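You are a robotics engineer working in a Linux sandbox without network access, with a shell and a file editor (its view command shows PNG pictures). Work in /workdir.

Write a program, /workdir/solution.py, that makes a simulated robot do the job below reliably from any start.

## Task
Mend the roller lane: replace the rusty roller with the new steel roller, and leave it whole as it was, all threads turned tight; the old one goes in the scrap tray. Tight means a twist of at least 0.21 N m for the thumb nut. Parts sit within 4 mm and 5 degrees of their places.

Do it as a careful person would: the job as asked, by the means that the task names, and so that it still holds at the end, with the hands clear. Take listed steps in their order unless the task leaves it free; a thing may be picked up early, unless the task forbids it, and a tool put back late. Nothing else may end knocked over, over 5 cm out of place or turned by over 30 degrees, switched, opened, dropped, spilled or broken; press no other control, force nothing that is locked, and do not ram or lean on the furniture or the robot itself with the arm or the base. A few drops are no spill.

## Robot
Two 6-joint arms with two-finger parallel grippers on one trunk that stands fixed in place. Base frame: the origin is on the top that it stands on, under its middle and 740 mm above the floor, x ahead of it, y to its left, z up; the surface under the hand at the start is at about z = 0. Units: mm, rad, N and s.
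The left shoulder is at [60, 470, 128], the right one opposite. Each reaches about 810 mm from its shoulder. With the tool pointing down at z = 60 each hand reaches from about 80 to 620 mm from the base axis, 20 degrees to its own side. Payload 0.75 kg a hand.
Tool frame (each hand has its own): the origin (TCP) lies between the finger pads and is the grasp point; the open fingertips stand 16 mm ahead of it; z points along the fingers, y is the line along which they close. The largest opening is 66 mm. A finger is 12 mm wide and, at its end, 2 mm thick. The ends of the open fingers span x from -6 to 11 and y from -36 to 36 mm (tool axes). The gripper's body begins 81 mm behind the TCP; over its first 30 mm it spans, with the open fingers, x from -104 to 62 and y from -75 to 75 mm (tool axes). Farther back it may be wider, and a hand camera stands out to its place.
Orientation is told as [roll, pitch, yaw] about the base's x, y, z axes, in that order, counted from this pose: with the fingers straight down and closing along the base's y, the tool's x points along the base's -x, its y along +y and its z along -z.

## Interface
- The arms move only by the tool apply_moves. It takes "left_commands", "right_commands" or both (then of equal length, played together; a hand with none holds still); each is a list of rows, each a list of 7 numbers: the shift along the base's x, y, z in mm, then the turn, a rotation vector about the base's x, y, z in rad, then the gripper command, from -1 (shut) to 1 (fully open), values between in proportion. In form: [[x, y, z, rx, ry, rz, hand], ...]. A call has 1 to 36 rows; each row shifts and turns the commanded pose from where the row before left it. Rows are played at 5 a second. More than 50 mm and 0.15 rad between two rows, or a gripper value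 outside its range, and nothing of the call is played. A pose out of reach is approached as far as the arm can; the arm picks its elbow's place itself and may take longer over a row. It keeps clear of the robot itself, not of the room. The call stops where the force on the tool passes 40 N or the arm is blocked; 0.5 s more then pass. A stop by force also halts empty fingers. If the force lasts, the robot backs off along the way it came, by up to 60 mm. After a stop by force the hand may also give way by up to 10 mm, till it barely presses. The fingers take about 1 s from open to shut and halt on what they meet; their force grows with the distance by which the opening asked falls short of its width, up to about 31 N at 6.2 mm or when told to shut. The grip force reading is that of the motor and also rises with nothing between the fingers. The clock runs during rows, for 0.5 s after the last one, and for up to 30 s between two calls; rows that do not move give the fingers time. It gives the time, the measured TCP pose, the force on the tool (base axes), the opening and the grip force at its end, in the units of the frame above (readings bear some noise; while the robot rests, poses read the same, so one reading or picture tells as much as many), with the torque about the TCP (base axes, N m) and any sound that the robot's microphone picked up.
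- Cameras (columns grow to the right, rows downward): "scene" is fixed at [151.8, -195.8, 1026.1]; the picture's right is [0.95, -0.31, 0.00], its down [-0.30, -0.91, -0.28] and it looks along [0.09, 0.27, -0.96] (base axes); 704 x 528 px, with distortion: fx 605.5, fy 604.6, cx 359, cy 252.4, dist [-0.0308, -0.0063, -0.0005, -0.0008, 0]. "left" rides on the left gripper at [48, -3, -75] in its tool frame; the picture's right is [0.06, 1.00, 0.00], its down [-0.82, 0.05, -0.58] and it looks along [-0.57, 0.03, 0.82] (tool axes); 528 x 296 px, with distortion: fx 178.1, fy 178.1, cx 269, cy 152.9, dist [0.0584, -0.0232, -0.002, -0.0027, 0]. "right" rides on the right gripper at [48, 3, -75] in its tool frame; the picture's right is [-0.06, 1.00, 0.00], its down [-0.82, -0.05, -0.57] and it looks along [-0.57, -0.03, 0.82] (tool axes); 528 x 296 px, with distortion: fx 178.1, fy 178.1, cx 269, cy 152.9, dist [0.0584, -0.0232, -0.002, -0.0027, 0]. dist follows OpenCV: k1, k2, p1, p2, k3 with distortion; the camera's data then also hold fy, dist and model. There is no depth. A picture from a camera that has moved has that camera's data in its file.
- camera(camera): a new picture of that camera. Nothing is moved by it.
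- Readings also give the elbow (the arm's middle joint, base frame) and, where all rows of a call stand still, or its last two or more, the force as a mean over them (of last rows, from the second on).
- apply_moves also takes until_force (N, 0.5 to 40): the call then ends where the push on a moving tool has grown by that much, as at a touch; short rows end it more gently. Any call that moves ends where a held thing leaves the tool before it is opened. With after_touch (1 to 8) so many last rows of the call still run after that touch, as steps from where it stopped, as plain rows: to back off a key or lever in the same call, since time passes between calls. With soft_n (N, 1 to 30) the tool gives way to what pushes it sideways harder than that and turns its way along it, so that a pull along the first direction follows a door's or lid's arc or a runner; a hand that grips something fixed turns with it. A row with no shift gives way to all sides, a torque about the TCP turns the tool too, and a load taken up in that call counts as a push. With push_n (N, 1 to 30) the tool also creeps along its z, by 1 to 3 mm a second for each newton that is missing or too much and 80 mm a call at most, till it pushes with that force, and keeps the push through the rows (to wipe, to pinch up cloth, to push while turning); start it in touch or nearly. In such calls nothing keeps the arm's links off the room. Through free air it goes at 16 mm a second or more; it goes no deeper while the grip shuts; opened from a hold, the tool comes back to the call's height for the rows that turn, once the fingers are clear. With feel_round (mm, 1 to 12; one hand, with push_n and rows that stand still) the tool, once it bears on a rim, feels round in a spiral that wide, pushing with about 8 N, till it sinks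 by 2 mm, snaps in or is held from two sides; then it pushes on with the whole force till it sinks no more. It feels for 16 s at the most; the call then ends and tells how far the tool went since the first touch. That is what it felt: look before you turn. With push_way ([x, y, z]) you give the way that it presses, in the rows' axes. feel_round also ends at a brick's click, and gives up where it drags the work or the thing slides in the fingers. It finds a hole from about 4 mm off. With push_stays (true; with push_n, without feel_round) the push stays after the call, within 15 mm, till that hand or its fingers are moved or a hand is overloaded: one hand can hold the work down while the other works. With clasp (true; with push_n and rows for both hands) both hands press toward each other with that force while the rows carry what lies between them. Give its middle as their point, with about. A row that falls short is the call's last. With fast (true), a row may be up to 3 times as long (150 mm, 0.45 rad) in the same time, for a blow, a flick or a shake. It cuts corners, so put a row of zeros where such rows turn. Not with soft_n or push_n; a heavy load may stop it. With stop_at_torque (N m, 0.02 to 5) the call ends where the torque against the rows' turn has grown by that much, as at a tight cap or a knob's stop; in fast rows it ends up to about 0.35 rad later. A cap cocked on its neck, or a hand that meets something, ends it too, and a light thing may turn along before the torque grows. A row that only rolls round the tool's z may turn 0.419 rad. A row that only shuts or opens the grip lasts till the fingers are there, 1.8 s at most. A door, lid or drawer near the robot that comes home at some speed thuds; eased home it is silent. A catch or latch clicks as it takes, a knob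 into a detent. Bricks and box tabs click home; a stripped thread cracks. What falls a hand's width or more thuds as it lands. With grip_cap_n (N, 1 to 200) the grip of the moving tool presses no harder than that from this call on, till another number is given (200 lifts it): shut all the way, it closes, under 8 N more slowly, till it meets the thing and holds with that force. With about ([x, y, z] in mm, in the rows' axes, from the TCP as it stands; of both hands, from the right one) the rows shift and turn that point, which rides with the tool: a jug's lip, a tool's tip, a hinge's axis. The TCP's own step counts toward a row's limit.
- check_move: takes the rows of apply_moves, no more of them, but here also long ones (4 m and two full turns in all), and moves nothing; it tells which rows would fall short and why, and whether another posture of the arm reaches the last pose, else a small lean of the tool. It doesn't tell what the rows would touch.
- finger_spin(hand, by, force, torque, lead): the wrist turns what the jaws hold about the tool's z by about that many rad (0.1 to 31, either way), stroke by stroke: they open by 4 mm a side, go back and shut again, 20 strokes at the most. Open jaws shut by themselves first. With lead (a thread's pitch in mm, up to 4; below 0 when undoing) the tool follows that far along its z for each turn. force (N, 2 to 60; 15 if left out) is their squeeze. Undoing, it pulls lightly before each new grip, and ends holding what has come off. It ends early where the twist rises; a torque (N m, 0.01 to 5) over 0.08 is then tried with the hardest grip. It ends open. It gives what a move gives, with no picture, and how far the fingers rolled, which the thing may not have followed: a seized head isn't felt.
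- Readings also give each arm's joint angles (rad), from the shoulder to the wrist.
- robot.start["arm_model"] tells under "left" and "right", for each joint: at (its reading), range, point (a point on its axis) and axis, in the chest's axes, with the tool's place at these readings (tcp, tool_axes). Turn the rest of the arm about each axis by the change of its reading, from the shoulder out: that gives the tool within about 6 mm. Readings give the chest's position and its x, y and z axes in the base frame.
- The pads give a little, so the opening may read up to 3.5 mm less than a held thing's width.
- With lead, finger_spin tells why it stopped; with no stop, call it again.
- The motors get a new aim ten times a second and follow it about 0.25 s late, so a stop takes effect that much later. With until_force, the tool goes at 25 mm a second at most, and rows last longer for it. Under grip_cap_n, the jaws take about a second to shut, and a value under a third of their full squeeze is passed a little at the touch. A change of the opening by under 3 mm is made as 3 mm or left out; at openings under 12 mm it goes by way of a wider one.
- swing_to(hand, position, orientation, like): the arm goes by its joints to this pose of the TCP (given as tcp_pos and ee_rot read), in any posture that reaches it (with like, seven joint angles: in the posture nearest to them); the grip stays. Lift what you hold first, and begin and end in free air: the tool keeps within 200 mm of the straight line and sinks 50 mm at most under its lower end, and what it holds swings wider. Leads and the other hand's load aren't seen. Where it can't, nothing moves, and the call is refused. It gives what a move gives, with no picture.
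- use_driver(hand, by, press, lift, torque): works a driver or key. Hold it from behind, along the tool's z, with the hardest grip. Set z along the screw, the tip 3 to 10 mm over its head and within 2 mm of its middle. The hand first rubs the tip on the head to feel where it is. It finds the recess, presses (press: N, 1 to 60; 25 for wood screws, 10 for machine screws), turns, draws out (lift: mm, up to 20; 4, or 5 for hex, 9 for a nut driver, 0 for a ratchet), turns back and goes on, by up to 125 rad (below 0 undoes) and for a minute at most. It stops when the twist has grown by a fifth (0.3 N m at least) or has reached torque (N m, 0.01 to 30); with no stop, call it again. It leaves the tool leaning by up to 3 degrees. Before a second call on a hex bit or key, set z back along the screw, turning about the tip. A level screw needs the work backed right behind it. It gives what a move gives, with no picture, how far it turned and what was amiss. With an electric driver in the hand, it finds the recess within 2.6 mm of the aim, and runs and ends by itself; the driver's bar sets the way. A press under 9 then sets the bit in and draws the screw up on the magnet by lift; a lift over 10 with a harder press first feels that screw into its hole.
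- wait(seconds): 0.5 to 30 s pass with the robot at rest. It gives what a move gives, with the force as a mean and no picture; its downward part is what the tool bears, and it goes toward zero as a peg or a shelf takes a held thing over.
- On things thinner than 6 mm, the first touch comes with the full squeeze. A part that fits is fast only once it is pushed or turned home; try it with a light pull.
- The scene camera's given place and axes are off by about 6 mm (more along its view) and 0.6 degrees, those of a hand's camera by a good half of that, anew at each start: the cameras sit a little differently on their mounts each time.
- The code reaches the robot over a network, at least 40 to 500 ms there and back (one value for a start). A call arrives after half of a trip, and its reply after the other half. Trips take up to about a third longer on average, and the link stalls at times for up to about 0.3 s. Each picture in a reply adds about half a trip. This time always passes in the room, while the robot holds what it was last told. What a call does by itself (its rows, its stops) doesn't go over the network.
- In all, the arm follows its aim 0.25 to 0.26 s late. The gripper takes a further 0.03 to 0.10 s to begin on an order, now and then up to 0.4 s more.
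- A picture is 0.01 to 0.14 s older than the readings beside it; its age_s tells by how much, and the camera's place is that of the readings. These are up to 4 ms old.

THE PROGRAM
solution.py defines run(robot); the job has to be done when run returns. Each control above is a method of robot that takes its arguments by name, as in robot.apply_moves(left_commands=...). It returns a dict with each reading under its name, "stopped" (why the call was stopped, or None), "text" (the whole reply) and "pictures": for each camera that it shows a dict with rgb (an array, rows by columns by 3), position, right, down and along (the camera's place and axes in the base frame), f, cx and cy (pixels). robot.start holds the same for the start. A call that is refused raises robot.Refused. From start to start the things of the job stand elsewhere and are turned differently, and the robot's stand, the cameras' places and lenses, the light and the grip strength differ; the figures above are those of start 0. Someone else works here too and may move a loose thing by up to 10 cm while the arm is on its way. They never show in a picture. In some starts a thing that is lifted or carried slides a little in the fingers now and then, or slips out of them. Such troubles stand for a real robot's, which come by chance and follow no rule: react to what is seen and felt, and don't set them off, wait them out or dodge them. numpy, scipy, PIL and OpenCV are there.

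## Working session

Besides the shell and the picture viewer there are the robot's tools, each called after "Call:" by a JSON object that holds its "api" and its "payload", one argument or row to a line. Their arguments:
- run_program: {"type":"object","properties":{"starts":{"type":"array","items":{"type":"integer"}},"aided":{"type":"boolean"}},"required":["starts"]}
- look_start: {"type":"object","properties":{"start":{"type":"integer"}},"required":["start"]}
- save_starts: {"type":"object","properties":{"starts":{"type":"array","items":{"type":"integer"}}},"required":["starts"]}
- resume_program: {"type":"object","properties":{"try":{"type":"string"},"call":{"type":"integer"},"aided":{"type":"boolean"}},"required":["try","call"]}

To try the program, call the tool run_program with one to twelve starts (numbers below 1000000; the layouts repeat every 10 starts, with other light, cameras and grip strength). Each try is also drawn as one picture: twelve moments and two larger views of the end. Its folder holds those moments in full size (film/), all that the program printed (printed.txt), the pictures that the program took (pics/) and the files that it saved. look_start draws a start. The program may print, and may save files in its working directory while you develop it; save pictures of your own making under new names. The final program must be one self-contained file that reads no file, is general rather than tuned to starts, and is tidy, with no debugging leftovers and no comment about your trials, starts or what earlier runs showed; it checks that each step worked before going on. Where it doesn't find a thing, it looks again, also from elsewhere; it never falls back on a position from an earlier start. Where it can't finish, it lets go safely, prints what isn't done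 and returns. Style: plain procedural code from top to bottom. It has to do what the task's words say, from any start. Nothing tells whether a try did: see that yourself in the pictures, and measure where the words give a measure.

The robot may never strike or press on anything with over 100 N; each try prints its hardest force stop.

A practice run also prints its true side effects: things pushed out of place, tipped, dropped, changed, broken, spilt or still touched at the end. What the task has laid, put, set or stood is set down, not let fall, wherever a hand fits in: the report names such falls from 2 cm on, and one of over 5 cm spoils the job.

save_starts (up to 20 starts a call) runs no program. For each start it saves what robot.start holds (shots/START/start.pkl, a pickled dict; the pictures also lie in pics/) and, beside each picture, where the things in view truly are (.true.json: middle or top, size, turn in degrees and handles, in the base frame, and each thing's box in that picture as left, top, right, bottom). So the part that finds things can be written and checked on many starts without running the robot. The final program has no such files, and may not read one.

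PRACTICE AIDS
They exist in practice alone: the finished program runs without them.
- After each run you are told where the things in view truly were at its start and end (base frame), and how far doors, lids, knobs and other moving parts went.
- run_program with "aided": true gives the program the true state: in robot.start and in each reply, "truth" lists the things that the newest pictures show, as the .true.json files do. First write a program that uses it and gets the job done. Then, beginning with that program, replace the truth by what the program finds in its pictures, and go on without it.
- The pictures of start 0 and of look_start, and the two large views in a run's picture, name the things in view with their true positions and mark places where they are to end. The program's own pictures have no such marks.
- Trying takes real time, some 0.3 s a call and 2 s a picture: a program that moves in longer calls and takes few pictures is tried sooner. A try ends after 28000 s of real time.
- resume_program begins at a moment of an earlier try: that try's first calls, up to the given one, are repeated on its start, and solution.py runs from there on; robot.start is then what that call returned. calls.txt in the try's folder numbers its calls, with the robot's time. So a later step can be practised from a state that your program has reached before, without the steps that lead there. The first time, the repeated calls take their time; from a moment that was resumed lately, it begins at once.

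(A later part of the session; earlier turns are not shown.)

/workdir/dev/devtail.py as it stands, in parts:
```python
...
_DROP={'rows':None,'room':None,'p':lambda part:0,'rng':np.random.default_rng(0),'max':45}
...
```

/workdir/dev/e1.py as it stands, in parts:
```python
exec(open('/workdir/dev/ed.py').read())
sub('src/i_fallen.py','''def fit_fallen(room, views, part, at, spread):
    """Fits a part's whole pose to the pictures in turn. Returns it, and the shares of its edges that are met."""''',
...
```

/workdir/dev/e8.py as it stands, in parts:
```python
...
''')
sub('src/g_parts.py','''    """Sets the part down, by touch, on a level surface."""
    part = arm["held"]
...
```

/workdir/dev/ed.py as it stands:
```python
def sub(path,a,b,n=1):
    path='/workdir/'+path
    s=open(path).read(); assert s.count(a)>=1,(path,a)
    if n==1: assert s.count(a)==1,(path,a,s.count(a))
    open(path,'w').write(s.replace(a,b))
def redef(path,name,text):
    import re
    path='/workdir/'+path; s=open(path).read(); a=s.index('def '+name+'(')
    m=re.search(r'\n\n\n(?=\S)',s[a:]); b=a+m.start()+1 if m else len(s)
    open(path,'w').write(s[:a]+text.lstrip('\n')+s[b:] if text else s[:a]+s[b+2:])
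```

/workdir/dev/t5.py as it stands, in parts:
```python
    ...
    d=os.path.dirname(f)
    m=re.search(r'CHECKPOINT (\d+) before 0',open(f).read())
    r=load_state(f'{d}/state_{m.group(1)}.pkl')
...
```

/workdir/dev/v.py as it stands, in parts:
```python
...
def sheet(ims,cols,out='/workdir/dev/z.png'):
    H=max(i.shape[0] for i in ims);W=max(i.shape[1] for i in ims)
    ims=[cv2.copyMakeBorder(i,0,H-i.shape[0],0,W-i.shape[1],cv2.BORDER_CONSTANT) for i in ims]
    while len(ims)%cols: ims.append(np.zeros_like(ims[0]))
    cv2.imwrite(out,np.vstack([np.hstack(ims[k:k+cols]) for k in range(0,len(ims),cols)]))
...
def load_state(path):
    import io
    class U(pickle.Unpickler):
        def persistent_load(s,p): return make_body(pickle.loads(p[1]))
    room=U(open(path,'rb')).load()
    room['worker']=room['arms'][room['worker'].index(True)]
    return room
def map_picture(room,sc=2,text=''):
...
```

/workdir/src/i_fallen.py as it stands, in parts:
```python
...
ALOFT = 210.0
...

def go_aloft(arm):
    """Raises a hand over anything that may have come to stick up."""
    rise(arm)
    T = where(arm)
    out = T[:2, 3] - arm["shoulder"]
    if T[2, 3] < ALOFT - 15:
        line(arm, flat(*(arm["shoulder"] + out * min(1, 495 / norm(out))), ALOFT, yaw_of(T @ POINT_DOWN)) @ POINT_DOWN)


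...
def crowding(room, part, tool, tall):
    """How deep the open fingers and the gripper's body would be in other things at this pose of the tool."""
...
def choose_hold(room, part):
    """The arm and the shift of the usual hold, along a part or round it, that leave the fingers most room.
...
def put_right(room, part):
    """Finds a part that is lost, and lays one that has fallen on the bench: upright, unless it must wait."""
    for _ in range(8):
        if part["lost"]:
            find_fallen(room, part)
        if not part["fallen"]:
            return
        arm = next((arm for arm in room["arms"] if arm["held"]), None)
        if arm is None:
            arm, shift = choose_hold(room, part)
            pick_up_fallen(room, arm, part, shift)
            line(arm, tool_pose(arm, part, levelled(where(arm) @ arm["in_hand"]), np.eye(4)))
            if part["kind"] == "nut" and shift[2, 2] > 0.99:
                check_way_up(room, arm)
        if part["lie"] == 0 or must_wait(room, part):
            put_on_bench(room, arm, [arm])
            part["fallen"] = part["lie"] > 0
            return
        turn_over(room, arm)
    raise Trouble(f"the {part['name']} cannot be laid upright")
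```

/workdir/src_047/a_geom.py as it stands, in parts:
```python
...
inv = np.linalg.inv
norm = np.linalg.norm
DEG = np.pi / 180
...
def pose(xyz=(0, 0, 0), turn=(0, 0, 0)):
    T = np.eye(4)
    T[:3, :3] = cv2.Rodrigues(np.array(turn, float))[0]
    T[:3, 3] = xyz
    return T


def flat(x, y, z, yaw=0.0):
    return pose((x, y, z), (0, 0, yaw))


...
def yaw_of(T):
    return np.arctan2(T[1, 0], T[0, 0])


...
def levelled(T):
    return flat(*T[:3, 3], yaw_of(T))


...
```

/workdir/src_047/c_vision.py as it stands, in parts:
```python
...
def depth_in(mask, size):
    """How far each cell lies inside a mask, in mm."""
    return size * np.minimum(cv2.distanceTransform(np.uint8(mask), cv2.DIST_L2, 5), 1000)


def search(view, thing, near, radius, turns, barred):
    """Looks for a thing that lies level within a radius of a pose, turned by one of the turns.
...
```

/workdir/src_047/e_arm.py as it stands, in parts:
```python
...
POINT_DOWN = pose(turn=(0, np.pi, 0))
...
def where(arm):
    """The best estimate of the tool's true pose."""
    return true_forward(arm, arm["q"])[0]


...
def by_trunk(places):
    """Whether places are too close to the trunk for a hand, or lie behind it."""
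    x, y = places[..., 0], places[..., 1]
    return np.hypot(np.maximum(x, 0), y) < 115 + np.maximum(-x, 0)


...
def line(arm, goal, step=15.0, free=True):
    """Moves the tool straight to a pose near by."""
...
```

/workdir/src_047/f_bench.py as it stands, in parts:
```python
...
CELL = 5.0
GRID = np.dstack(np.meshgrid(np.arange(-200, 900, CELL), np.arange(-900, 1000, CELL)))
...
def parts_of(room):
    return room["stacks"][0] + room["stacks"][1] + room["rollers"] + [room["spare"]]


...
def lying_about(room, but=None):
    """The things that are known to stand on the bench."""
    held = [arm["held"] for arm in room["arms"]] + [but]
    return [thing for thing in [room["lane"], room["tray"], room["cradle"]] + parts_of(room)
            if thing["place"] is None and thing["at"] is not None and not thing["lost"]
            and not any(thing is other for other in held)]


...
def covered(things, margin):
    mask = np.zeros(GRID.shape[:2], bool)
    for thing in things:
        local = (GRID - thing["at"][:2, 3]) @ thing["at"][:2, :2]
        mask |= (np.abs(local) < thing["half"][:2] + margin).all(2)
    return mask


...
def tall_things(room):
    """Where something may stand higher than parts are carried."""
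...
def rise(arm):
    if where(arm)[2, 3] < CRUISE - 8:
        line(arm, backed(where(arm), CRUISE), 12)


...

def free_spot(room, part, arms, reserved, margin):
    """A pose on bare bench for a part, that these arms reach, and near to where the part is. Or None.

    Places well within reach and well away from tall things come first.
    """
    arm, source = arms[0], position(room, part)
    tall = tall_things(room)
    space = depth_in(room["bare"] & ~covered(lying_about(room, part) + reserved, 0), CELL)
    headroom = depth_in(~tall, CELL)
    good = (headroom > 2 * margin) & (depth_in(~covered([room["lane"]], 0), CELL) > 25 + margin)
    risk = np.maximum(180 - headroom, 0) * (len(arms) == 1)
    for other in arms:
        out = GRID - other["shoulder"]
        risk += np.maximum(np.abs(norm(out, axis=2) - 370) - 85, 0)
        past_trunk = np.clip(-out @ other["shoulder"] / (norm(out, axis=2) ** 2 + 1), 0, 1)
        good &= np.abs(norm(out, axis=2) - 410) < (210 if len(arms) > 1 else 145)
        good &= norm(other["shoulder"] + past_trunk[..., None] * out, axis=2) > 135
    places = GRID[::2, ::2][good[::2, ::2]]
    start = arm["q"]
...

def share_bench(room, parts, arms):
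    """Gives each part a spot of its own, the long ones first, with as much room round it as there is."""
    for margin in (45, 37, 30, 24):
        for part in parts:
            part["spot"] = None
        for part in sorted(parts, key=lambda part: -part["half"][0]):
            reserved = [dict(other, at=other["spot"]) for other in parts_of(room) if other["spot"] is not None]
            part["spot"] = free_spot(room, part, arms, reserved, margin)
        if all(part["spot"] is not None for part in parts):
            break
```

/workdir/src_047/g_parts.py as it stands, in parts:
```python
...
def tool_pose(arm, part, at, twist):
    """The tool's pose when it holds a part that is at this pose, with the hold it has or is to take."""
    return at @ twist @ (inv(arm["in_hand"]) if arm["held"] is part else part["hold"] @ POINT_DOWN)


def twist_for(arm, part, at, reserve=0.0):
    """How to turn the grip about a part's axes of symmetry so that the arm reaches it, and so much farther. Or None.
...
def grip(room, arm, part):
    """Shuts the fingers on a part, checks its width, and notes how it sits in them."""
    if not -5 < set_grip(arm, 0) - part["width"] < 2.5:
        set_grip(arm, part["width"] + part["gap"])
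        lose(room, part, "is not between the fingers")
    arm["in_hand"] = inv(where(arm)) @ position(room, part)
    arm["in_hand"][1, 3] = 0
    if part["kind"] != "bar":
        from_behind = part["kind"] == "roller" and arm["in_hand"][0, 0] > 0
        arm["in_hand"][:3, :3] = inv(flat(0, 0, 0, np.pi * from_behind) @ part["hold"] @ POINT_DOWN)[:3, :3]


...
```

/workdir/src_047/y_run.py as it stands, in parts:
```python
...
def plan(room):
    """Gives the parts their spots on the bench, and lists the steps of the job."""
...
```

```bash
cd /workdir; awk '/CHECKPOINT.*before/{exit} {print}' runs/048_start197/log.txt | grep -E "FORCED|grip 0|hold|lower|pick_up_fallen|TROUBLE|locate (far|near)" | cut -c1-250 | sed -E 's/lower .* ([^ ]+ [^ ]+ [^ ]+)$/lower ... \1/'; echo; sed -n '205,260p' runs/047_start191/log.txt | cut -c1-230
```

```text
  pick_up_fallen left far guide rail [0. 0. 0. 0.] [c714]
    lower ... 3.6(-3.7,-3.0):2 2.2(-2.7,-2.9):3 -0.5(-2.9,-3.2):3
    grip 0 F=[-7.1, -2.1, 2.9] T=[-0.16, -0.14, -0.12] o=17.6 g=33.3
      v12 hold ok 0.74/111 [  -2.     1.4   -2.4   -0.2  -23.3 -178.4]
      v13 hold ok 0.79/117 [  -2.1    1.4   -2.4   -0.3  -23.2 -178.5]
      lower ... 15.6(-3.4,-3.2):2 12.8(-2.4,-3.1):3 12.
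      v14 locate far guide rail ok 1.00/161 at [468.5 565.6  55.4  98.6] corr [-0.7  0.2  2.   0.   0.4  0. ] thing [ 1.8  0.7  0.  -0.2]
FORCED near guide rail 14
  pick_up_fallen left near guide rail [0. 0. 0. 0.] [c761]
    lower ... 5.6(-1.8,-0.8):4 2.9(-0.6,-0.8):4 0.4(-0.1,-0.8):4
    grip 0 F=[-1.2, 1.8, 5.6] T=[-0.3, 0.14, -0.08] o=17.6 g=32.9
      v17 hold ok 0.73/108 [-5.1 -0.2  6.8 -1.5 -3.1  0.5]
      v18 hold ok 0.86/126 [-5.7 -0.1  7.  -2.1 -2.7  0.3]
      lower 44.2(1.4,-0.6):3 40.7(1.2,-0.5):2 38.7(1.4,-0.8):3 35.9(0.8,-0.8):3 33.1(0.4,-1.0):3 29.9(0.2,-0.9):3 26.3(-0.7,-1.2):2 23.5(-0.1,-1.4):2 21.5(0.0,-1.1):3 18.2(0.4,-0.8):2 14.7(-0.2,-0.8):4 11.8(0.4,-0.6):3 9.8(0.7,-0.2):2 6.4(1.5,0.7):6 
      v19 locate near guide rail ok 0.99/166 at [400.8 558.4  59.  -78.6] corr [ 0.2 -0.9 -1.3 -0.2 -0.4 -0.1] thing [-0.   5.   0.   0.4]
FORCED near keeper bar 14
  pick_up_fallen left near keeper bar [0. 0. 0. 0.] [c807]
    lower ... 4.0(-2.6,-0.4):4 2.4(-2.2,-0.5):6 2.3(-2.1,-0.5):11
    grip 0 F=[-3.2, 1.2, 8.7] T=[0.16, 0.22, 0.0] o=19.3 g=32.3
      v22 hold ok 0.87/130 [-2.3  0.1  5.2 -0.5 -1.7 -0. ]
      v23 hold ok 0.85/130 [-2.5  0.1  5.6 -0.8 -1.8 -0. ]
      lower ... 13.1(-4.5,-2.6):1 10.6(-3.7,-2.8):3 7.9(
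      v24 locate near keeper bar ok 0.89/139 at [518.9 630.7  49.6 -79.7] corr [ 0.3 -0.   0.6  0.   0.1  0. ] thing [-0.8  2.6  0.  -0.2]
FORCED near guide rail 20
  pick_up_fallen left near guide rail [0. 0. 0. 0.] [c855]
    lower ... 6.4(1.6,2.0):4 4.1(2.0,1.8):4 0.7(2.7,1.9):3
    grip 0 F=[-1.4, -0.7, 3.1] T=[-0.16, 0.15, 0.0] o=17.6 g=33.1
      v27 hold ok 0.65/82 [-8.1  0.5 12.2 -1.6 -1.   0.3]
      v28 hold ok 0.75/101 [-10.9   0.5  14.3  -2.1  -0.9   0.2]
      lower ... 6.1(-3.3,-1.6):3 3.8(-2.5,-1.7):3 1.3(-2.
      v29 locate near guide rail ok 0.99/166 at [397.3 500.9  55.1 -79. ] corr [ 0.5 -0.8 -0.5  0.  -0.1 -0.1] thing [-2.7  7.1  0.   0.2]
FORCED near keeper bar 20
  pick_up_fallen left near keeper bar [0. 0. 0. 0.] [c903]
    lower ... 4.4(-4.0,-1.1):3 4.5(-2.7,-0.7):5 4.1(-2.5,-1.0):11
    grip 0 F=[-10.0, -3.1, 7.5] T=[-0.05, 0.1, -0.06] o=19.3 g=32.9
      v32 hold ok 0.77/117 [-3.8  0.4 12.4 -0.2 -1.2  0.2]
      v33 hold ok 0.80/123 [-7.   0.5 13.4 -0.4 -1.3  0.2]
      lower ... 7.3(0.9,-2.4):3 6.2(1.0,-2.2):6 6.1(2.1,-1.7):9
      v34 locate near keeper bar ok 0.89/135 at [519.8 634.   54.9 -79.6] corr [ 0.2 -0.2  0.6 -0.   0.1 -0. ] thing [-1.9  5.4  0.   0.1]

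      offset_seen left near thumb nut 0.3 [c307]
        v49 locate lane ok 0.76/660 at [224.7 305.1 120.  159.3] corr [ 0.2 -0.3  0.1  0.  -0.  -0.1] thing [-0.1  0.1  0.   0. ]
       -> [-0.44  0.   -0.09]
      settle 1 [-0.1  0.7 -0.4 -0.1  0.1  0.6]
      grip 0 F=[2.4, -2.4, -0.2] T=[0.04, -0.01, 0.02] o=29.9 g=33.0
      roll 5.4 got 5.39 shift [ 0.2 -0.2  0.1] tilt [-0.  -0.1] F=[3.8, -3.5, 2.5] T=[0.08, 0.03, -0.12] o=29.9 g=33.1 
      comes_off left [c317]
       -> True
      lift left near thumb nut [c320]
        DROP near thumb nut [214.1, 292.7, 152.9] opening 0.0
      TROUBLE lift the near thumb nut slipped out of the fingers
    TROUBLE unscrew the near thumb nut slipped out of the fingers
  TROUBLE take the near thumb nut slipped out of the fingers
TROUBLE lay_aside the near thumb nut slipped out of the fingers
grip 12.0 F=[1.7, -2.6, -2.2] T=[0.08, 0.05, 0.02] o=11.9 g=0.1
CHECKPOINT 324 put_right near thumb nut t 526.7 cpu 15
put_right near thumb nut [c324]
  find_fallen near thumb nut [c324]
    find_again left lane [c325]
      inspect left lane [c325]
        v50 search lane [ 305.4  272.2    0.  -108.4] 0.57 was [ 305.4  275.2    0.  -110.4] 0.7s
        v50 locate lane ok 0.78/538 at [284.1 283.3 198.1 -19.8] corr [-0.1  0.6 -0.5 -0.2 -0.   0.2] thing [-0.  -0.4  0.  -0.1]
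       -> True
    views_round [224.8 304.9 139.7 107.7] [c328]
      v51 locate lane ok 0.82/514 at [200.7 296.8 202.7  16.9] corr [-0.3 -0.4  0.3  0.2 -0.1  0.2] thing [ 0.  0.  0. -0.]
      v52 locate lane ok 0.78/416 at [138.3 285.6 201.2  12.4] corr [-0.5 -0.2  0.1  0.   0.  -0. ] thing [ 0.1  0.   0.  -0. ]
      v53 locate lane ok 0.71/388 at [ 242.1  392.3  199.9 -102. ] corr [ 0.3  0.4  0.1 -0.2  0.1 -0. ] thing [ 0.  -0.1  0.  -0. ]
      v54 locate lane ok 0.72/451 at [201.8 329.1 197.6 -45.3] corr [ 0.5 -0.5 -0.7  0.2 -0.2  0. ] thing [-0.1  0.1  0.  -0. ]
    match 5 [227. 304. 108.   0.   0. 152.] 0.82
    views_round [227.  304.5 108.  152. ] [c338]
      v56 locate lane ok 0.75/374 at [ 237.4  329.7  204.2 -117.7] corr [-0.  -0.1  0.5 -0.   0.2 -0.1] thing [-0.  0.  0.  0.]
      v57 locate lane ok 0.81/436 at [139.3 285.6 199.5  12.1] corr [-0.5 -0.1  0.1  0.1 -0.   0. ] thing [ 0.  0.  0. -0.]
      v58 locate lane ok 0.69/383 at [ 244.9  391.   200.4 -101.7] corr [-0.2  0.3 -0.1 -0.2 -0.1 -0. ] thing [ 0. -0.  0. -0.]
      v59 locate lane ok 0.73/445 at [202.6 330.5 197.  -45.3] corr [ 0.5 -0.4 -0.5  0.2 -0.   0.1] thing [-0.1  0.1  0.  -0. ]
    match 9 [228. 305. 108.   0.   0. 156.] 0.89
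    v59 recognise True lie 0 [226. 306. 103.  -1.   0. 156.] TRUE None
      shares {0: 0.88, 1: 0.48, 2: 0.76}
lay_aside near thumb nut [c347]
  take left near thumb nut [c347]
    unscrew left near thumb nut [c347]
      approach left near thumb nut [c347]
        v60 locate lane ok 0.80/596 at [227.1 304.2 152.  -44.9] corr [-0.1 -0.2  0.1  0.1 -0.1  0.1] thing [-0.  0.  0. -0.]
        v61 locate lane ok 0.80/617 at [225.3 304.6 150.3 -44.7] corr [-0.1 -0.  -0.1 -0.   0.1 -0.1] thing [0. 0. 0. 0.]
        settle 0 [ 0.1  0.3 -0.9  0.2 -0.1 -0.2]
        v62 locate lane ok 0.81/597 at [224.6 305.6 113.9 -45.2] corr [-0.   0.1 -0.8  0.2  0.2 -0.1] thing [0. 0. 0. 0.]
        settle 0 [ 0.8 -0.7  1.3 -0.2 -0.   0.3]
      roll -2.71 got -2.69 shift [ 0.5 -0.5  1.8] tilt [ 0.3 -0.3] F=[0.3, -1.2, -3.4] T=[-0.1, -0.07, 0.1] o=42.2 g=0.1 
      offset_seen left near thumb nut 0.3 [c358]
        v63 locate lane ok 0.77/672 at [223.  306.3 120.1 159.8] corr [-0.2  0.5  1.6 -0.2  0.1 -0.3] thing [ 0. -0.  0.  0.]
       -> [-0.3   0.03  0.28]
      settle 2 [-0.9  0.1  0.2  0.2  0.2  0.3]
      grip 0 F=[1.3, 1.1, 3.1] T=[-0.03, 0.15, -0.12] o=29.9 g=32.7
      STOPPED stopped in row 7 (left hand): the force on the tool passed its limit at 47 N (the readings are from after the stop); the commanded pose is now the measured one
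      roll 5.39 got 1.86 shift [ 2.1 22.8 -0.5] tilt [-0.2  4. ] F=[-0.8, 3.5, 2.8] T=[0.13, 0.17, 0.11] o=0.0 g=26.1 STOP=stopped in row 7 (left hand): the force on the tool passed its limit at 47 N (the readings are from after t
    TROUBLE unscrew the near thumb nut does not turn
  TROUBLE take the near thumb nut does not turn
```

```bash
cd /workdir; cat > dev/z.py <<'E'
exec(open('/workdir/dev/ed.py').read())
sub('src/g_parts.py','''    if part["kind"] != "bar":
        from_behind''','''    if part["kind"] == "bar":
        arm["in_hand"] = arm["in_hand"] @ pose(turn=(-np.arctan(arm["in_hand"][2, 1] / arm["in_hand"][2, 2]), 0, 0))
    else:
        from_behind''')
sub('src/g_parts.py','''and notes how it sits in them."""''','''and notes how it sits in them: the pads square it up."""''')
redef('src/i_fallen.py','go_aloft','''
def drawn_in(arm, T):
    """A pose shifted toward the shoulder, as far as it takes to reach it high up."""
    out = T[:2, 3] - arm["shoulder"]
    return flat(*(out * min(0, 495 / norm(out) - 1)), 0) @ T


def go_aloft(arm):
    """Raises a hand over anything that may have come to stick up."""
    rise(arm)
    T = where(arm)
    if T[2, 3] < ALOFT - 15:
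        line(arm, drawn_in(arm, flat(*T[:2, 3], ALOFT, yaw_of(T @ POINT_DOWN)) @ POINT_DOWN))
''')
sub('src/i_fallen.py','''            line(arm, tool_pose(arm, part, levelled(where(arm) @ arm["in_hand"]), np.eye(4)))''',
'''            line(arm, drawn_in(arm, levelled(where(arm) @ arm["in_hand"]) @ inv(arm["in_hand"])))''')
E
python3 dev/z.py; cat src/a_geom.py; cat > dev/z.py <<'E'
import re,glob
for log in sorted(glob.glob('runs/0[34]*/log.txt')):
    L=open(log).read().split('\n'); last={}; cur=None
    for i,l in enumerate(L):
        m=re.match(r'CHECKPOINT \d+ (?:before \d+|put_right) (.*) t ',l)
        if m: cur=m[1]
        m=re.search(r'set_down \w+ (\[.*?\])',l)
        if m: last[cur]=m[1]
        m=re.search(r'TROUBLE find_again the (.*) is not where',l)
        if m:
            rec=[x for x in L[i:i+80] if 'recognise True' in x]
            print(log[5:17],m[1],last.get(m[1]),'->',re.search(r'\[.*?\]',rec[0])[0] if rec else None)
E
python3 dev/z.py
```

```text
"""Mends the roller lane: takes off both thumb nuts, guide rails and keeper bars, puts the rusty roller in the
scrap tray and the new one in its slots, refits the bars and turns the nuts tight.

Things are found by fitting simple models of them to the pictures. The same fits correct the arms' readings.
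"""
from itertools import product

import cv2
import numpy as np
from scipy.ndimage import map_coordinates
from scipy.spatial.transform import Rotation

inv = np.linalg.inv
norm = np.linalg.norm
DEG = np.pi / 180


class Trouble(Exception):
    """A step did not work."""


# ---------------------------------------------------------------- poses (4 x 4, mm)

def pose(xyz=(0, 0, 0), turn=(0, 0, 0)):
    T = np.eye(4)
    T[:3, :3] = cv2.Rodrigues(np.array(turn, float))[0]
    T[:3, 3] = xyz
    return T


def flat(x, y, z, yaw=0.0):
    return pose((x, y, z), (0, 0, yaw))


def turn_of(T):
    return Rotation.from_matrix(T[:3, :3]).as_rotvec()


def yaw_of(T):
    return np.arctan2(T[1, 0], T[0, 0])


def apply(T, points):
    return np.asarray(points, float) @ T[:3, :3].T + T[:3, 3]


def gap(T, base):
    """The shift and the turn (about the base's axes) that lead from base to T."""
    return np.r_[T[:3, 3] - base[:3, 3], turn_of(T @ inv(base))]


def nudged(T, step):
    """T shifted and turned about its own origin by a gap."""
    out = pose(turn=step[3:]) @ T
    out[:3, 3] = T[:3, 3] + step[:3]
    return out


def raised(T, height):
    return pose((0, 0, height)) @ T


def levelled(T):
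    return flat(*T[:3, 3], yaw_of(T))


def wrap(angle, period=2 * np.pi):
    return (angle + period / 2) % period - period / 2


def ramp(x, low, high):
    return np.clip((x - low) / (high - low), 0, 1)

033_start113 far thumb nut [ 90.  200.    8.2   0. ] -> [ 19. 198.   7.  -3.  -2. -29.]
033_start115 near thumb nut [540.  610.    8.2   0. ] -> [512. 667.   6.  -3.  -1.  38.]
033_start119 near guide rail [120. 190.  13.  80.] -> [ 168.  122.   15.   -0.   -0. -101.]
034_start124 far keeper bar [410. 500.   6. -90.] -> [432. 575.   6.   3.   0. -90.]
034_start126 far thumb nut [340.  460.    8.2   0. ] -> [399. 530.   6.  -0.  -3. -17.]
035_start120 near keeper bar None -> [411. 604.   7.  52.   0. 131.]
036_start120 near keeper bar None -> [410. 603.   5.  -5.   0. 131.]
040_start136 near guide rail [470. 560.  13. -30.] -> [513. 520.  13.  -1.   0. -30.]
040_start137 far thumb nut [430.  150.    8.2   0. ] -> [ 439.  166.    7.    6.    0. -109.]
040_start138 far thumb nut [400.  610.    8.2   0. ] -> [436. 676.  11. -10.   1. 113.]
042_start102 far thumb nut [300.   10.    8.2   0. ] -> [398.  30.   7.   1.  -2. -31.]
042_start104 near keeper bar [510. 540.   6. 120.] -> [600. 513.   6.  -3.  -0. 122.]
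042_start104 new roller None -> [368. -88.  30.  -0.   1.   2.]
042_start135 near guide rail [430. 580.  13. -70.] -> [399. 635.  14.  -1.   0. -67.]
043_start156 near keeper bar [290. 690.   6.  50.] -> [237. 702.   4.  -1.  -0.  52.]
043_start159 far thumb nut [290.   90.    8.2   0. ] -> [315. 138.   8.   2.   0. -50.]
044_start162 near keeper bar None -> [474. 676.   4.  25.   0. -61.]
045_start174 near guide rail [ 510.  520.   13. -100.] -> [ 595.  543.   13.   -1.   -0. -101.]
045_start177 near keeper bar [460. 640.   6. -60.] -> [504. 615.   5.  -0.   0. -60.]
046_start180 far thumb nut [380.  210.    8.2   0. ] -> [463. 189.   8.  -1.  -2. -26.]
047_start197 far guide rail [540. 640.  13. -70.] -> [598. 622.  12.  -2.  -0. -72.]
```

```bash
cd /workdir; nproc; cat > dev/z.py <<'E'
exec(open('/workdir/dev/v.py').read())
import re
from multiprocessing import Pool
def job(s):
    d=f'runs/045_start{s}'
    cps=re.findall(r'CHECKPOINT (\d+) before (\d+) (.*) t ',open(d+'/log.txt').read())
    out=[]; n=0
    for c,k,name in cps:
        if int(k)<8 or 'roller' in name: continue
        room=load_state(f'{d}/state_{c}.pkl')
        part=[p for p in parts_of(room) if p['name']==name][0]
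        at0=part['at']; tall=depth_in(tall_things(room),CELL)
        for a in np.arange(0,360,30)*DEG:
            part['at']=flat(90*np.cos(a),90*np.sin(a),0)@at0; part['lost']=False; part['hold']=part['shapes'][0]['hold']
            if (covered([part],3)&covered(lying_about(room,part),0)).any() or norm(part['at'][:2,3])<100: continue
            n+=1
            try:
                arm,shift=choose_hold(room,part)
                trial=dict(part,hold=shift@part['hold']); tw=twist_for(arm,trial,part['at'],5)
                c_=crowding(room,part,tool_pose(arm,trial,part['at'],tw),tall)
                if c_>3 or arm is not room['worker']: out.append(f"{name} {np.round(part['at'][:2,3])} crowd {c_:.0f} {arm['hand']}")
            except Trouble: out.append(f"{name} {np.round(part['at'][:2,3])} NONE")
    return s,n,out
with Pool(4) as p:
    for s,n,out in p.map(job,range(170,180)):
        print(s,n,'; '.join(out))
E
timeout 560 python3 dev/z.py
```

```text
2
170 51 near keeper bar [561. 603.] crowd 5 left; near keeper bar [528. 636.] crowd 5 left; near keeper bar [438. 636.] crowd 9 left; near keeper bar [405. 603.] crowd 28 left; near keeper bar [405. 513.] crowd 111 left; near guide rail [465. 612.] crowd 5 left; far thumb nut [478. 190.] crowd 31 left; far thumb nut [466. 235.] crowd 18 left; far thumb nut [433. 112.] crowd 18 left; far thumb nut [466. 145.] crowd 40 left; near thumb nut [471. 111.] crowd 35 left; near thumb nut [459. 156.] crowd 25 left; near thumb nut [426. 189.] crowd 5 left; near thumb nut [336. 189.] crowd 5 left; near thumb nut [426.  34.] crowd 12 left; near thumb nut [459.  66.] crowd 32 left
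171 43 far keeper bar [549. 598.] crowd 8 left; far keeper bar [504. 676.] crowd 18 left; far keeper bar [459. 688.] crowd 60 left; near keeper bar [580. 651.] crowd 15 left; near keeper bar [568. 696.] crowd 38 left; near keeper bar [535. 729.] crowd 45 left; near keeper bar [490. 741.] crowd 50 left; near keeper bar [445. 729.] crowd 42 left; near keeper bar [412. 696.] crowd 22 left; near keeper bar [400. 651.] crowd 5 left; near guide rail [538. 120.] crowd 23 left; near guide rail [526. 165.] crowd 31 left; near guide rail [493. 197.] crowd 18 left; near thumb nut [650. 428.] crowd 49 left; near thumb nut [638. 473.] crowd 42 left; near thumb nut [605. 506.] crowd 20 left; near thumb nut [560. 338.] crowd 14 left; near thumb nut [605. 350.] crowd 31 left; near thumb nut [638. 383.] crowd 45 left
172 39 far keeper bar [504. 624.] crowd 62 left; far keeper bar [471. 657.] crowd 4 left; far keeper bar [504. 534.] crowd 26 left; far guide rail [428. 624.] crowd 17 left; far guide rail [395. 591.] crowd 52 left; near keeper bar [277. 800.] crowd 50 left; near keeper bar [232. 812.] crowd 55 left; near keeper bar [187. 800.] crowd 49 left; near keeper bar [154. 767.] crowd 29 left; near keeper bar [142. 722.] crowd 37 left; near keeper bar [154. 677.] crowd 45 left; near guide rail [412. 679.] crowd 5 left; near guide rail [367. 691.] crowd 12 left; near guide rail [322. 679.] crowd 8 left; near guide rail [290. 646.] crowd 16 left; near guide rail [277. 601.] crowd 32 left; near guide rail [290. 556.] crowd 28 left; near guide rail [322. 523.] crowd 10 left; near thumb nut [124. 219.] crowd 10 left; near thumb nut [ 91. 186.] crowd 7 left; near thumb nut [ 79. 141.] crowd 8 left; near thumb nut [91. 96.] crowd 19 left; near thumb nut [124.  63.] crowd 16 left
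173 47 far keeper bar [579. 440.] crowd 8 left; far keeper bar [399. 440.] crowd 111 left; far guide rail [425. 330.] crowd 5 left; near keeper bar [471. 620.] crowd 8 left; near keeper bar [459. 665.] crowd 14 left; near keeper bar [426. 698.] crowd 36 left; near keeper bar [381. 710.] crowd 30 left; near keeper bar [336. 698.] crowd 22 left; near keeper bar [303. 665.] crowd 11 left; near keeper bar [291. 620.] crowd 22 left; near keeper bar [303. 575.] crowd 25 left; near keeper bar [336. 542.] crowd 5 left; near guide rail [106. 124.] crowd 5 left; far thumb nut [309. 561.] crowd 14 left; far thumb nut [276. 528.] crowd 12 left; near thumb nut [-19. 297.] crowd 8 left; near thumb nut [-64. 285.] crowd 10 left; near thumb nut [-97. 252.] crowd 28 left; near thumb nut [-109.  207.] NONE; near thumb nut [-97. 162.] NONE; near thumb nut [-64. 129.] NONE; near thumb nut [-19. 117.] NONE; near thumb nut [ 26. 129.] crowd 18 left
174 49 far keeper bar [542. 540.] crowd 111 left; far keeper bar [497. 618.] crowd 26 left; near keeper bar [308. 725.] crowd 4 left; near guide rail [602. 519.] crowd 15 left; near guide rail [590. 564.] crowd 10 left; near guide rail [590. 474.] crowd 10 left; far thumb nut [363. 694.] crowd 5 left; far thumb nut [330. 727.] crowd 15 left; far thumb nut [207. 694.] crowd 25 left; far thumb nut [195. 649.] crowd 32 left; far thumb nut [207. 604.] crowd 30 left; far thumb nut [240. 571.] crowd 11 left; near thumb nut [354. 721.] crowd 15 left; near thumb nut [342. 766.] crowd 38 left; near thumb nut [309. 799.] crowd 52 left; near thumb nut [264. 811.] crowd 58 left; near thumb nut [219. 799.] crowd 52 left; near thumb nut [186. 766.] crowd 35 left; near thumb nut [174. 721.] crowd 30 left; near thumb nut [186. 676.] crowd 32 left; near thumb nut [219.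 643.] crowd 28 left; near thumb nut [264. 631.] crowd 5 left
175 55 far keeper bar [227. 589.] crowd 5 left; far guide rail [510. 519.] crowd 17 left; far guide rail [498. 564.] crowd 86 left; far guide rail [498. 474.] crowd 86 left; near keeper bar [631. 510.] crowd 40 left; near keeper bar [619. 555.] crowd 35 left; near keeper bar [586. 588.] crowd 40 left; near keeper bar [541. 600.] crowd 20 left; near keeper bar [451. 510.] crowd 36 left; near keeper bar [541. 420.] crowd 4 left; near keeper bar [586. 432.] crowd 26 left; near keeper bar [619. 465.] crowd 26 left; near guide rail [569. 510.] crowd 8 left; near guide rail [557. 555.] crowd 4 left; near guide rail [524. 587.] crowd 12 left; far thumb nut [ 94. 261.] crowd 12 left; far thumb nut [ 49. 273.] crowd 18 left; far thumb nut [  4. 261.] crowd 16 left; far thumb nut [-29. 138.] crowd 22 right; far thumb nut [  4. 105.] NONE; far thumb nut [49. 93.] NONE; far thumb nut [ 94. 105.] crowd 15 left; near thumb nut [ 59. 240.] crowd 8 left; near thumb nut [ 26. 273.] crowd 25 left; near thumb nut [-19. 285.] crowd 30 left; near thumb nut [-64. 273.] crowd 18 left; near thumb nut [-97. 240.] crowd 25 left; near thumb nut [-109.  195.] NONE; near thumb nut [-97. 150.] NONE; near thumb nut [-64. 117.] NONE; near thumb nut [-19. 105.] NONE; near thumb nut [ 26. 117.] crowd 22 left; near thumb nut [ 59. 150.] crowd 4 left
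176 52 near keeper bar [655. 647.] crowd 10 left; near keeper bar [622. 680.] crowd 18 left; near keeper bar [577. 692.] crowd 38 left; near keeper bar [532. 680.] crowd 28 left; near keeper bar [499. 647.] crowd 6 left; near keeper bar [499. 557.] crowd 111 left; near guide rail [465. 657.] crowd 10 left; far thumb nut [135. 272.] crowd 5 left; far thumb nut [ 90. 284.] crowd 15 left; far thumb nut [ 45. 272.] crowd 10 left; far thumb nut [ 12. 239.] crowd 28 left; far thumb nut [ -0. 194.] crowd 30 left; far thumb nut [ 12. 149.] crowd 28 left; far thumb nut [ 45. 116.] crowd 25 left; far thumb nut [ 90. 104.] crowd 16 left; near thumb nut [125.  10.] crowd 20 left; near thumb nut [ 80. -68.] NONE; near thumb nut [  92. -113.] crowd 10 left; near thumb nut [ 125. -146.] crowd 4 left
177 50 far keeper bar [417. 476.] crowd 115 left; far keeper bar [384. 353.] crowd 5 left; far keeper bar [417. 386.] crowd 13 left; far guide rail [346. 617.] crowd 86 left; far guide rail [391. 449.] crowd 5 left; far guide rail [424. 482.] crowd 4 left; near keeper bar [548. 640.] crowd 10 left; near keeper bar [536. 685.] crowd 5 left; far thumb nut [-62. 204.] crowd 15 left; far thumb nut [-50. 159.] NONE; far thumb nut [-17. 126.] NONE; far thumb nut [ 28. 114.] crowd 20 left; far thumb nut [ 73. 126.] crowd 12 left; near thumb nut [242. 773.] crowd 8 left; near thumb nut [197. 785.] crowd 18 left; near thumb nut [152. 773.] crowd 12 left
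178 52 far guide rail [525. 512.] crowd 107 left; far guide rail [513. 557.] crowd 44 left; far guide rail [435. 602.] crowd 17 left; near keeper bar [628. 558.] crowd 37 left; near keeper bar [616. 603.] crowd 38 left; near keeper bar [583. 636.] crowd 32 left; near keeper bar [538. 648.] crowd 22 left; near keeper bar [448. 558.] crowd 26 left; near keeper bar [538. 468.] crowd 110 left; near keeper bar [583. 480.] crowd 12 left; near keeper bar [616. 513.] crowd 28 left; near guide rail [590. 508.] crowd 22 left; near guide rail [578. 553.] crowd 18 left; near guide rail [545. 586.] crowd 9 left; near guide rail [578. 463.] crowd 18 left; far thumb nut [ 63. 275.] crowd 10 left; far thumb nut [ 30. 152.] crowd 5 left; far thumb nut [ 63. 119.] crowd 15 left; far thumb nut [108. 107.] crowd 8 left; near thumb nut [ 85. 282.] crowd 12 left; near thumb nut [ 40. 294.] crowd 18 left; near thumb nut [ -5. 282.] crowd 18 left; near thumb nut [-38. 249.] crowd 5 left; near thumb nut [-50. 204.] crowd 10 left; near thumb nut [-38. 159.] crowd 15 left; near thumb nut [ -5. 126.] crowd 21 left; near thumb nut [ 40. 114.] crowd 24 left; near thumb nut [ 85. 126.] crowd 8 left
179 49 far keeper bar [242. 531.] crowd 8 left; near keeper bar [ 18. 180.] crowd 10 left; near keeper bar [ 30. 135.] crowd 8 left; near keeper bar [ 63. 102.] crowd 22 left; near keeper bar [108.  90.] crowd 27 left; near keeper bar [153. 102.] crowd 5 left; near guide rail [586. 635.] crowd 5 left; near guide rail [553. 668.] crowd 10 left; near guide rail [508. 680.] crowd 8 left; near guide rail [463. 668.] crowd 8 left
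```

```bash
cd /workdir; cat > dev/z.py <<'E'
exec(open('/workdir/dev/v.py').read())
import re
from multiprocessing import Pool
src=open('/workdir/src/f_bench.py').read()
a=src.index('def free_spot'); b=src.index('def share_bench')
new=src[a:b].replace('risk = np.maximum(180 - headroom, 0) * (len(arms) == 1)','risk = (np.maximum(180 - headroom, 0) + np.maximum(100 - depth_in(~by_trunk(GRID), CELL), 0)) * (len(arms) == 1)')
old=src[a:b]
def job(s):
    d=f'runs/045_start{s}'
    c=re.findall(r'CHECKPOINT (\d+) before 0',open(d+'/log.txt').read())[0]
    ims=[]
    for code in (old,new):
        exec(code,globals())
        room=load_state(f'{d}/state_{c}.pkl')
        for p in parts_of(room): p['spot']=None
        plan(room)
        for p in parts_of(room):
            if p['spot'] is not None: p['at']=p['spot']; p['place']=None
        ims.append(map_picture(room,1,f'{s}')[30:210,20:260])
    return ims
with Pool(2) as p:
    R=p.map(job,range(170,180))
ims=[r[0] for r in R[:5]]+[r[1] for r in R[:5]]+[r[0] for r in R[5:]]+[r[1] for r in R[5:]]
sheet([cv2.resize(i,None,fx=1.5,fy=1.5,interpolation=cv2.INTER_NEAREST) for i in ims],5)
E
timeout 560 python3 dev/z.py
```

```text
(no output)
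```

View /workdir/dev/z.png

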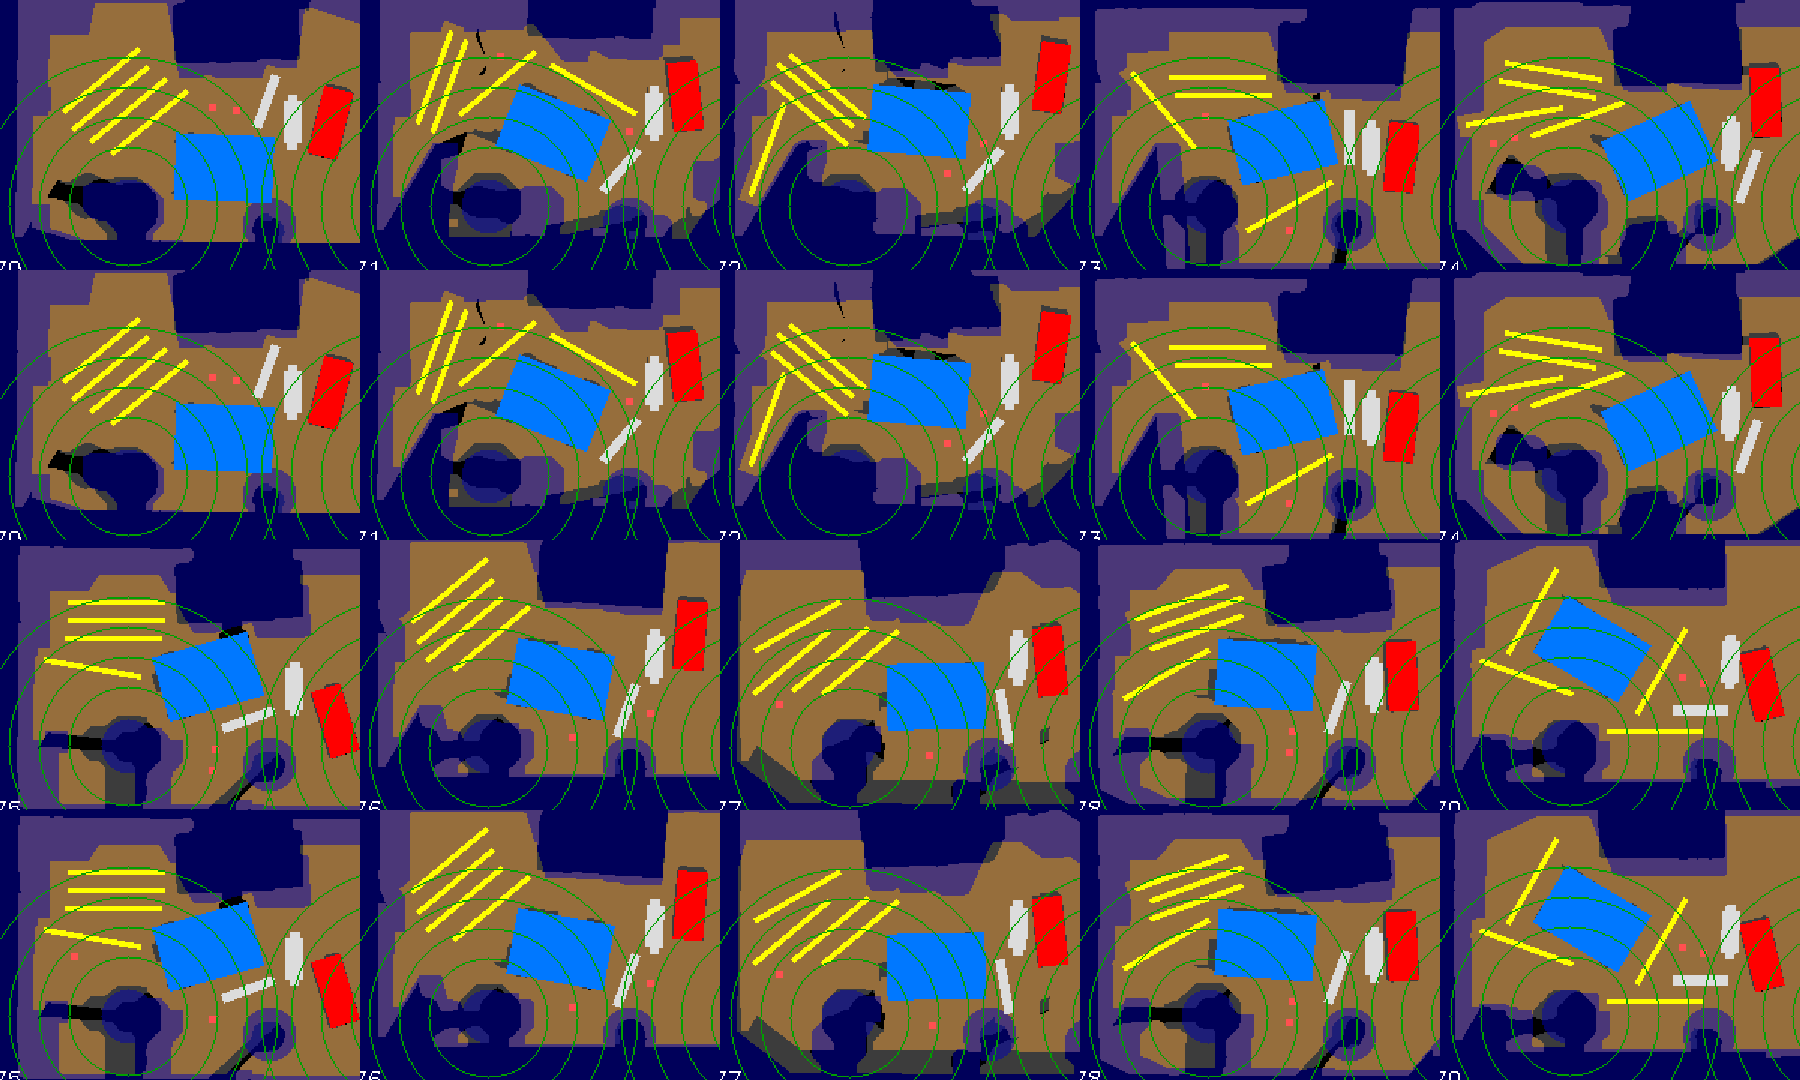

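```bash
cd /workdir; cat > dev/z.py <<'E'
exec(open('/workdir/dev/ed.py').read())
sub('src/f_bench.py','''    risk = np.maximum(180 - headroom, 0) * (len(arms) == 1)
''','''    risk = (np.maximum(180 - headroom, 0) + np.maximum(100 - depth_in(~by_trunk(GRID), CELL), 0)) * (len(arms) == 1)
''')
sub('src/f_bench.py','Places well within reach and well away from tall things come first.','Places well within reach and well away from the trunk and other tall things come first.')
E
python3 dev/z.py
cat > dev/x25.py <<'E'
_DONE=set()
def _chance(part):
    key=(part['name'],part['place'] is None)
    first=key not in _DONE; _DONE.add(key)
    return 0.16 if first and part['kind']=='bar' else 0
_DROP['p']=_chance
_normal=choose_hold; _F={}
def choose_hold(room,part):
    deg=_F.pop('deg',None)
    if deg is None: return _normal(room,part)
    arm=room['worker']; out=part['at'][:2,3]-arm['shoulder']
    for s in (deg,-deg):
        shift=pose(turn=(s*DEG,0,0)); trial=dict(part,hold=shift@part['shapes'][part['lie']]['hold'])
        tw=twist_for(arm,trial,part['at'],5)
        if tw is not None and tool_pose(arm,trial,part['at'],tw)[:2,2]@out>0:
            log('FORCED',part['name'],s); return arm,shift
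    return _normal(room,part)
_p2=persist
def persist(room,step,part):
    if step.__name__=='refit' and part['kind']=='bar' and not part['fallen'] and _DROP['rng'].random()<0.3:
        part['lost']=True; _F['deg']=[8,14,20][int(_DROP['rng'].integers(3))]
    return _p2(room,step,part)
E
dev/mk.sh dev/x25.py
```

```text
(no output)
```

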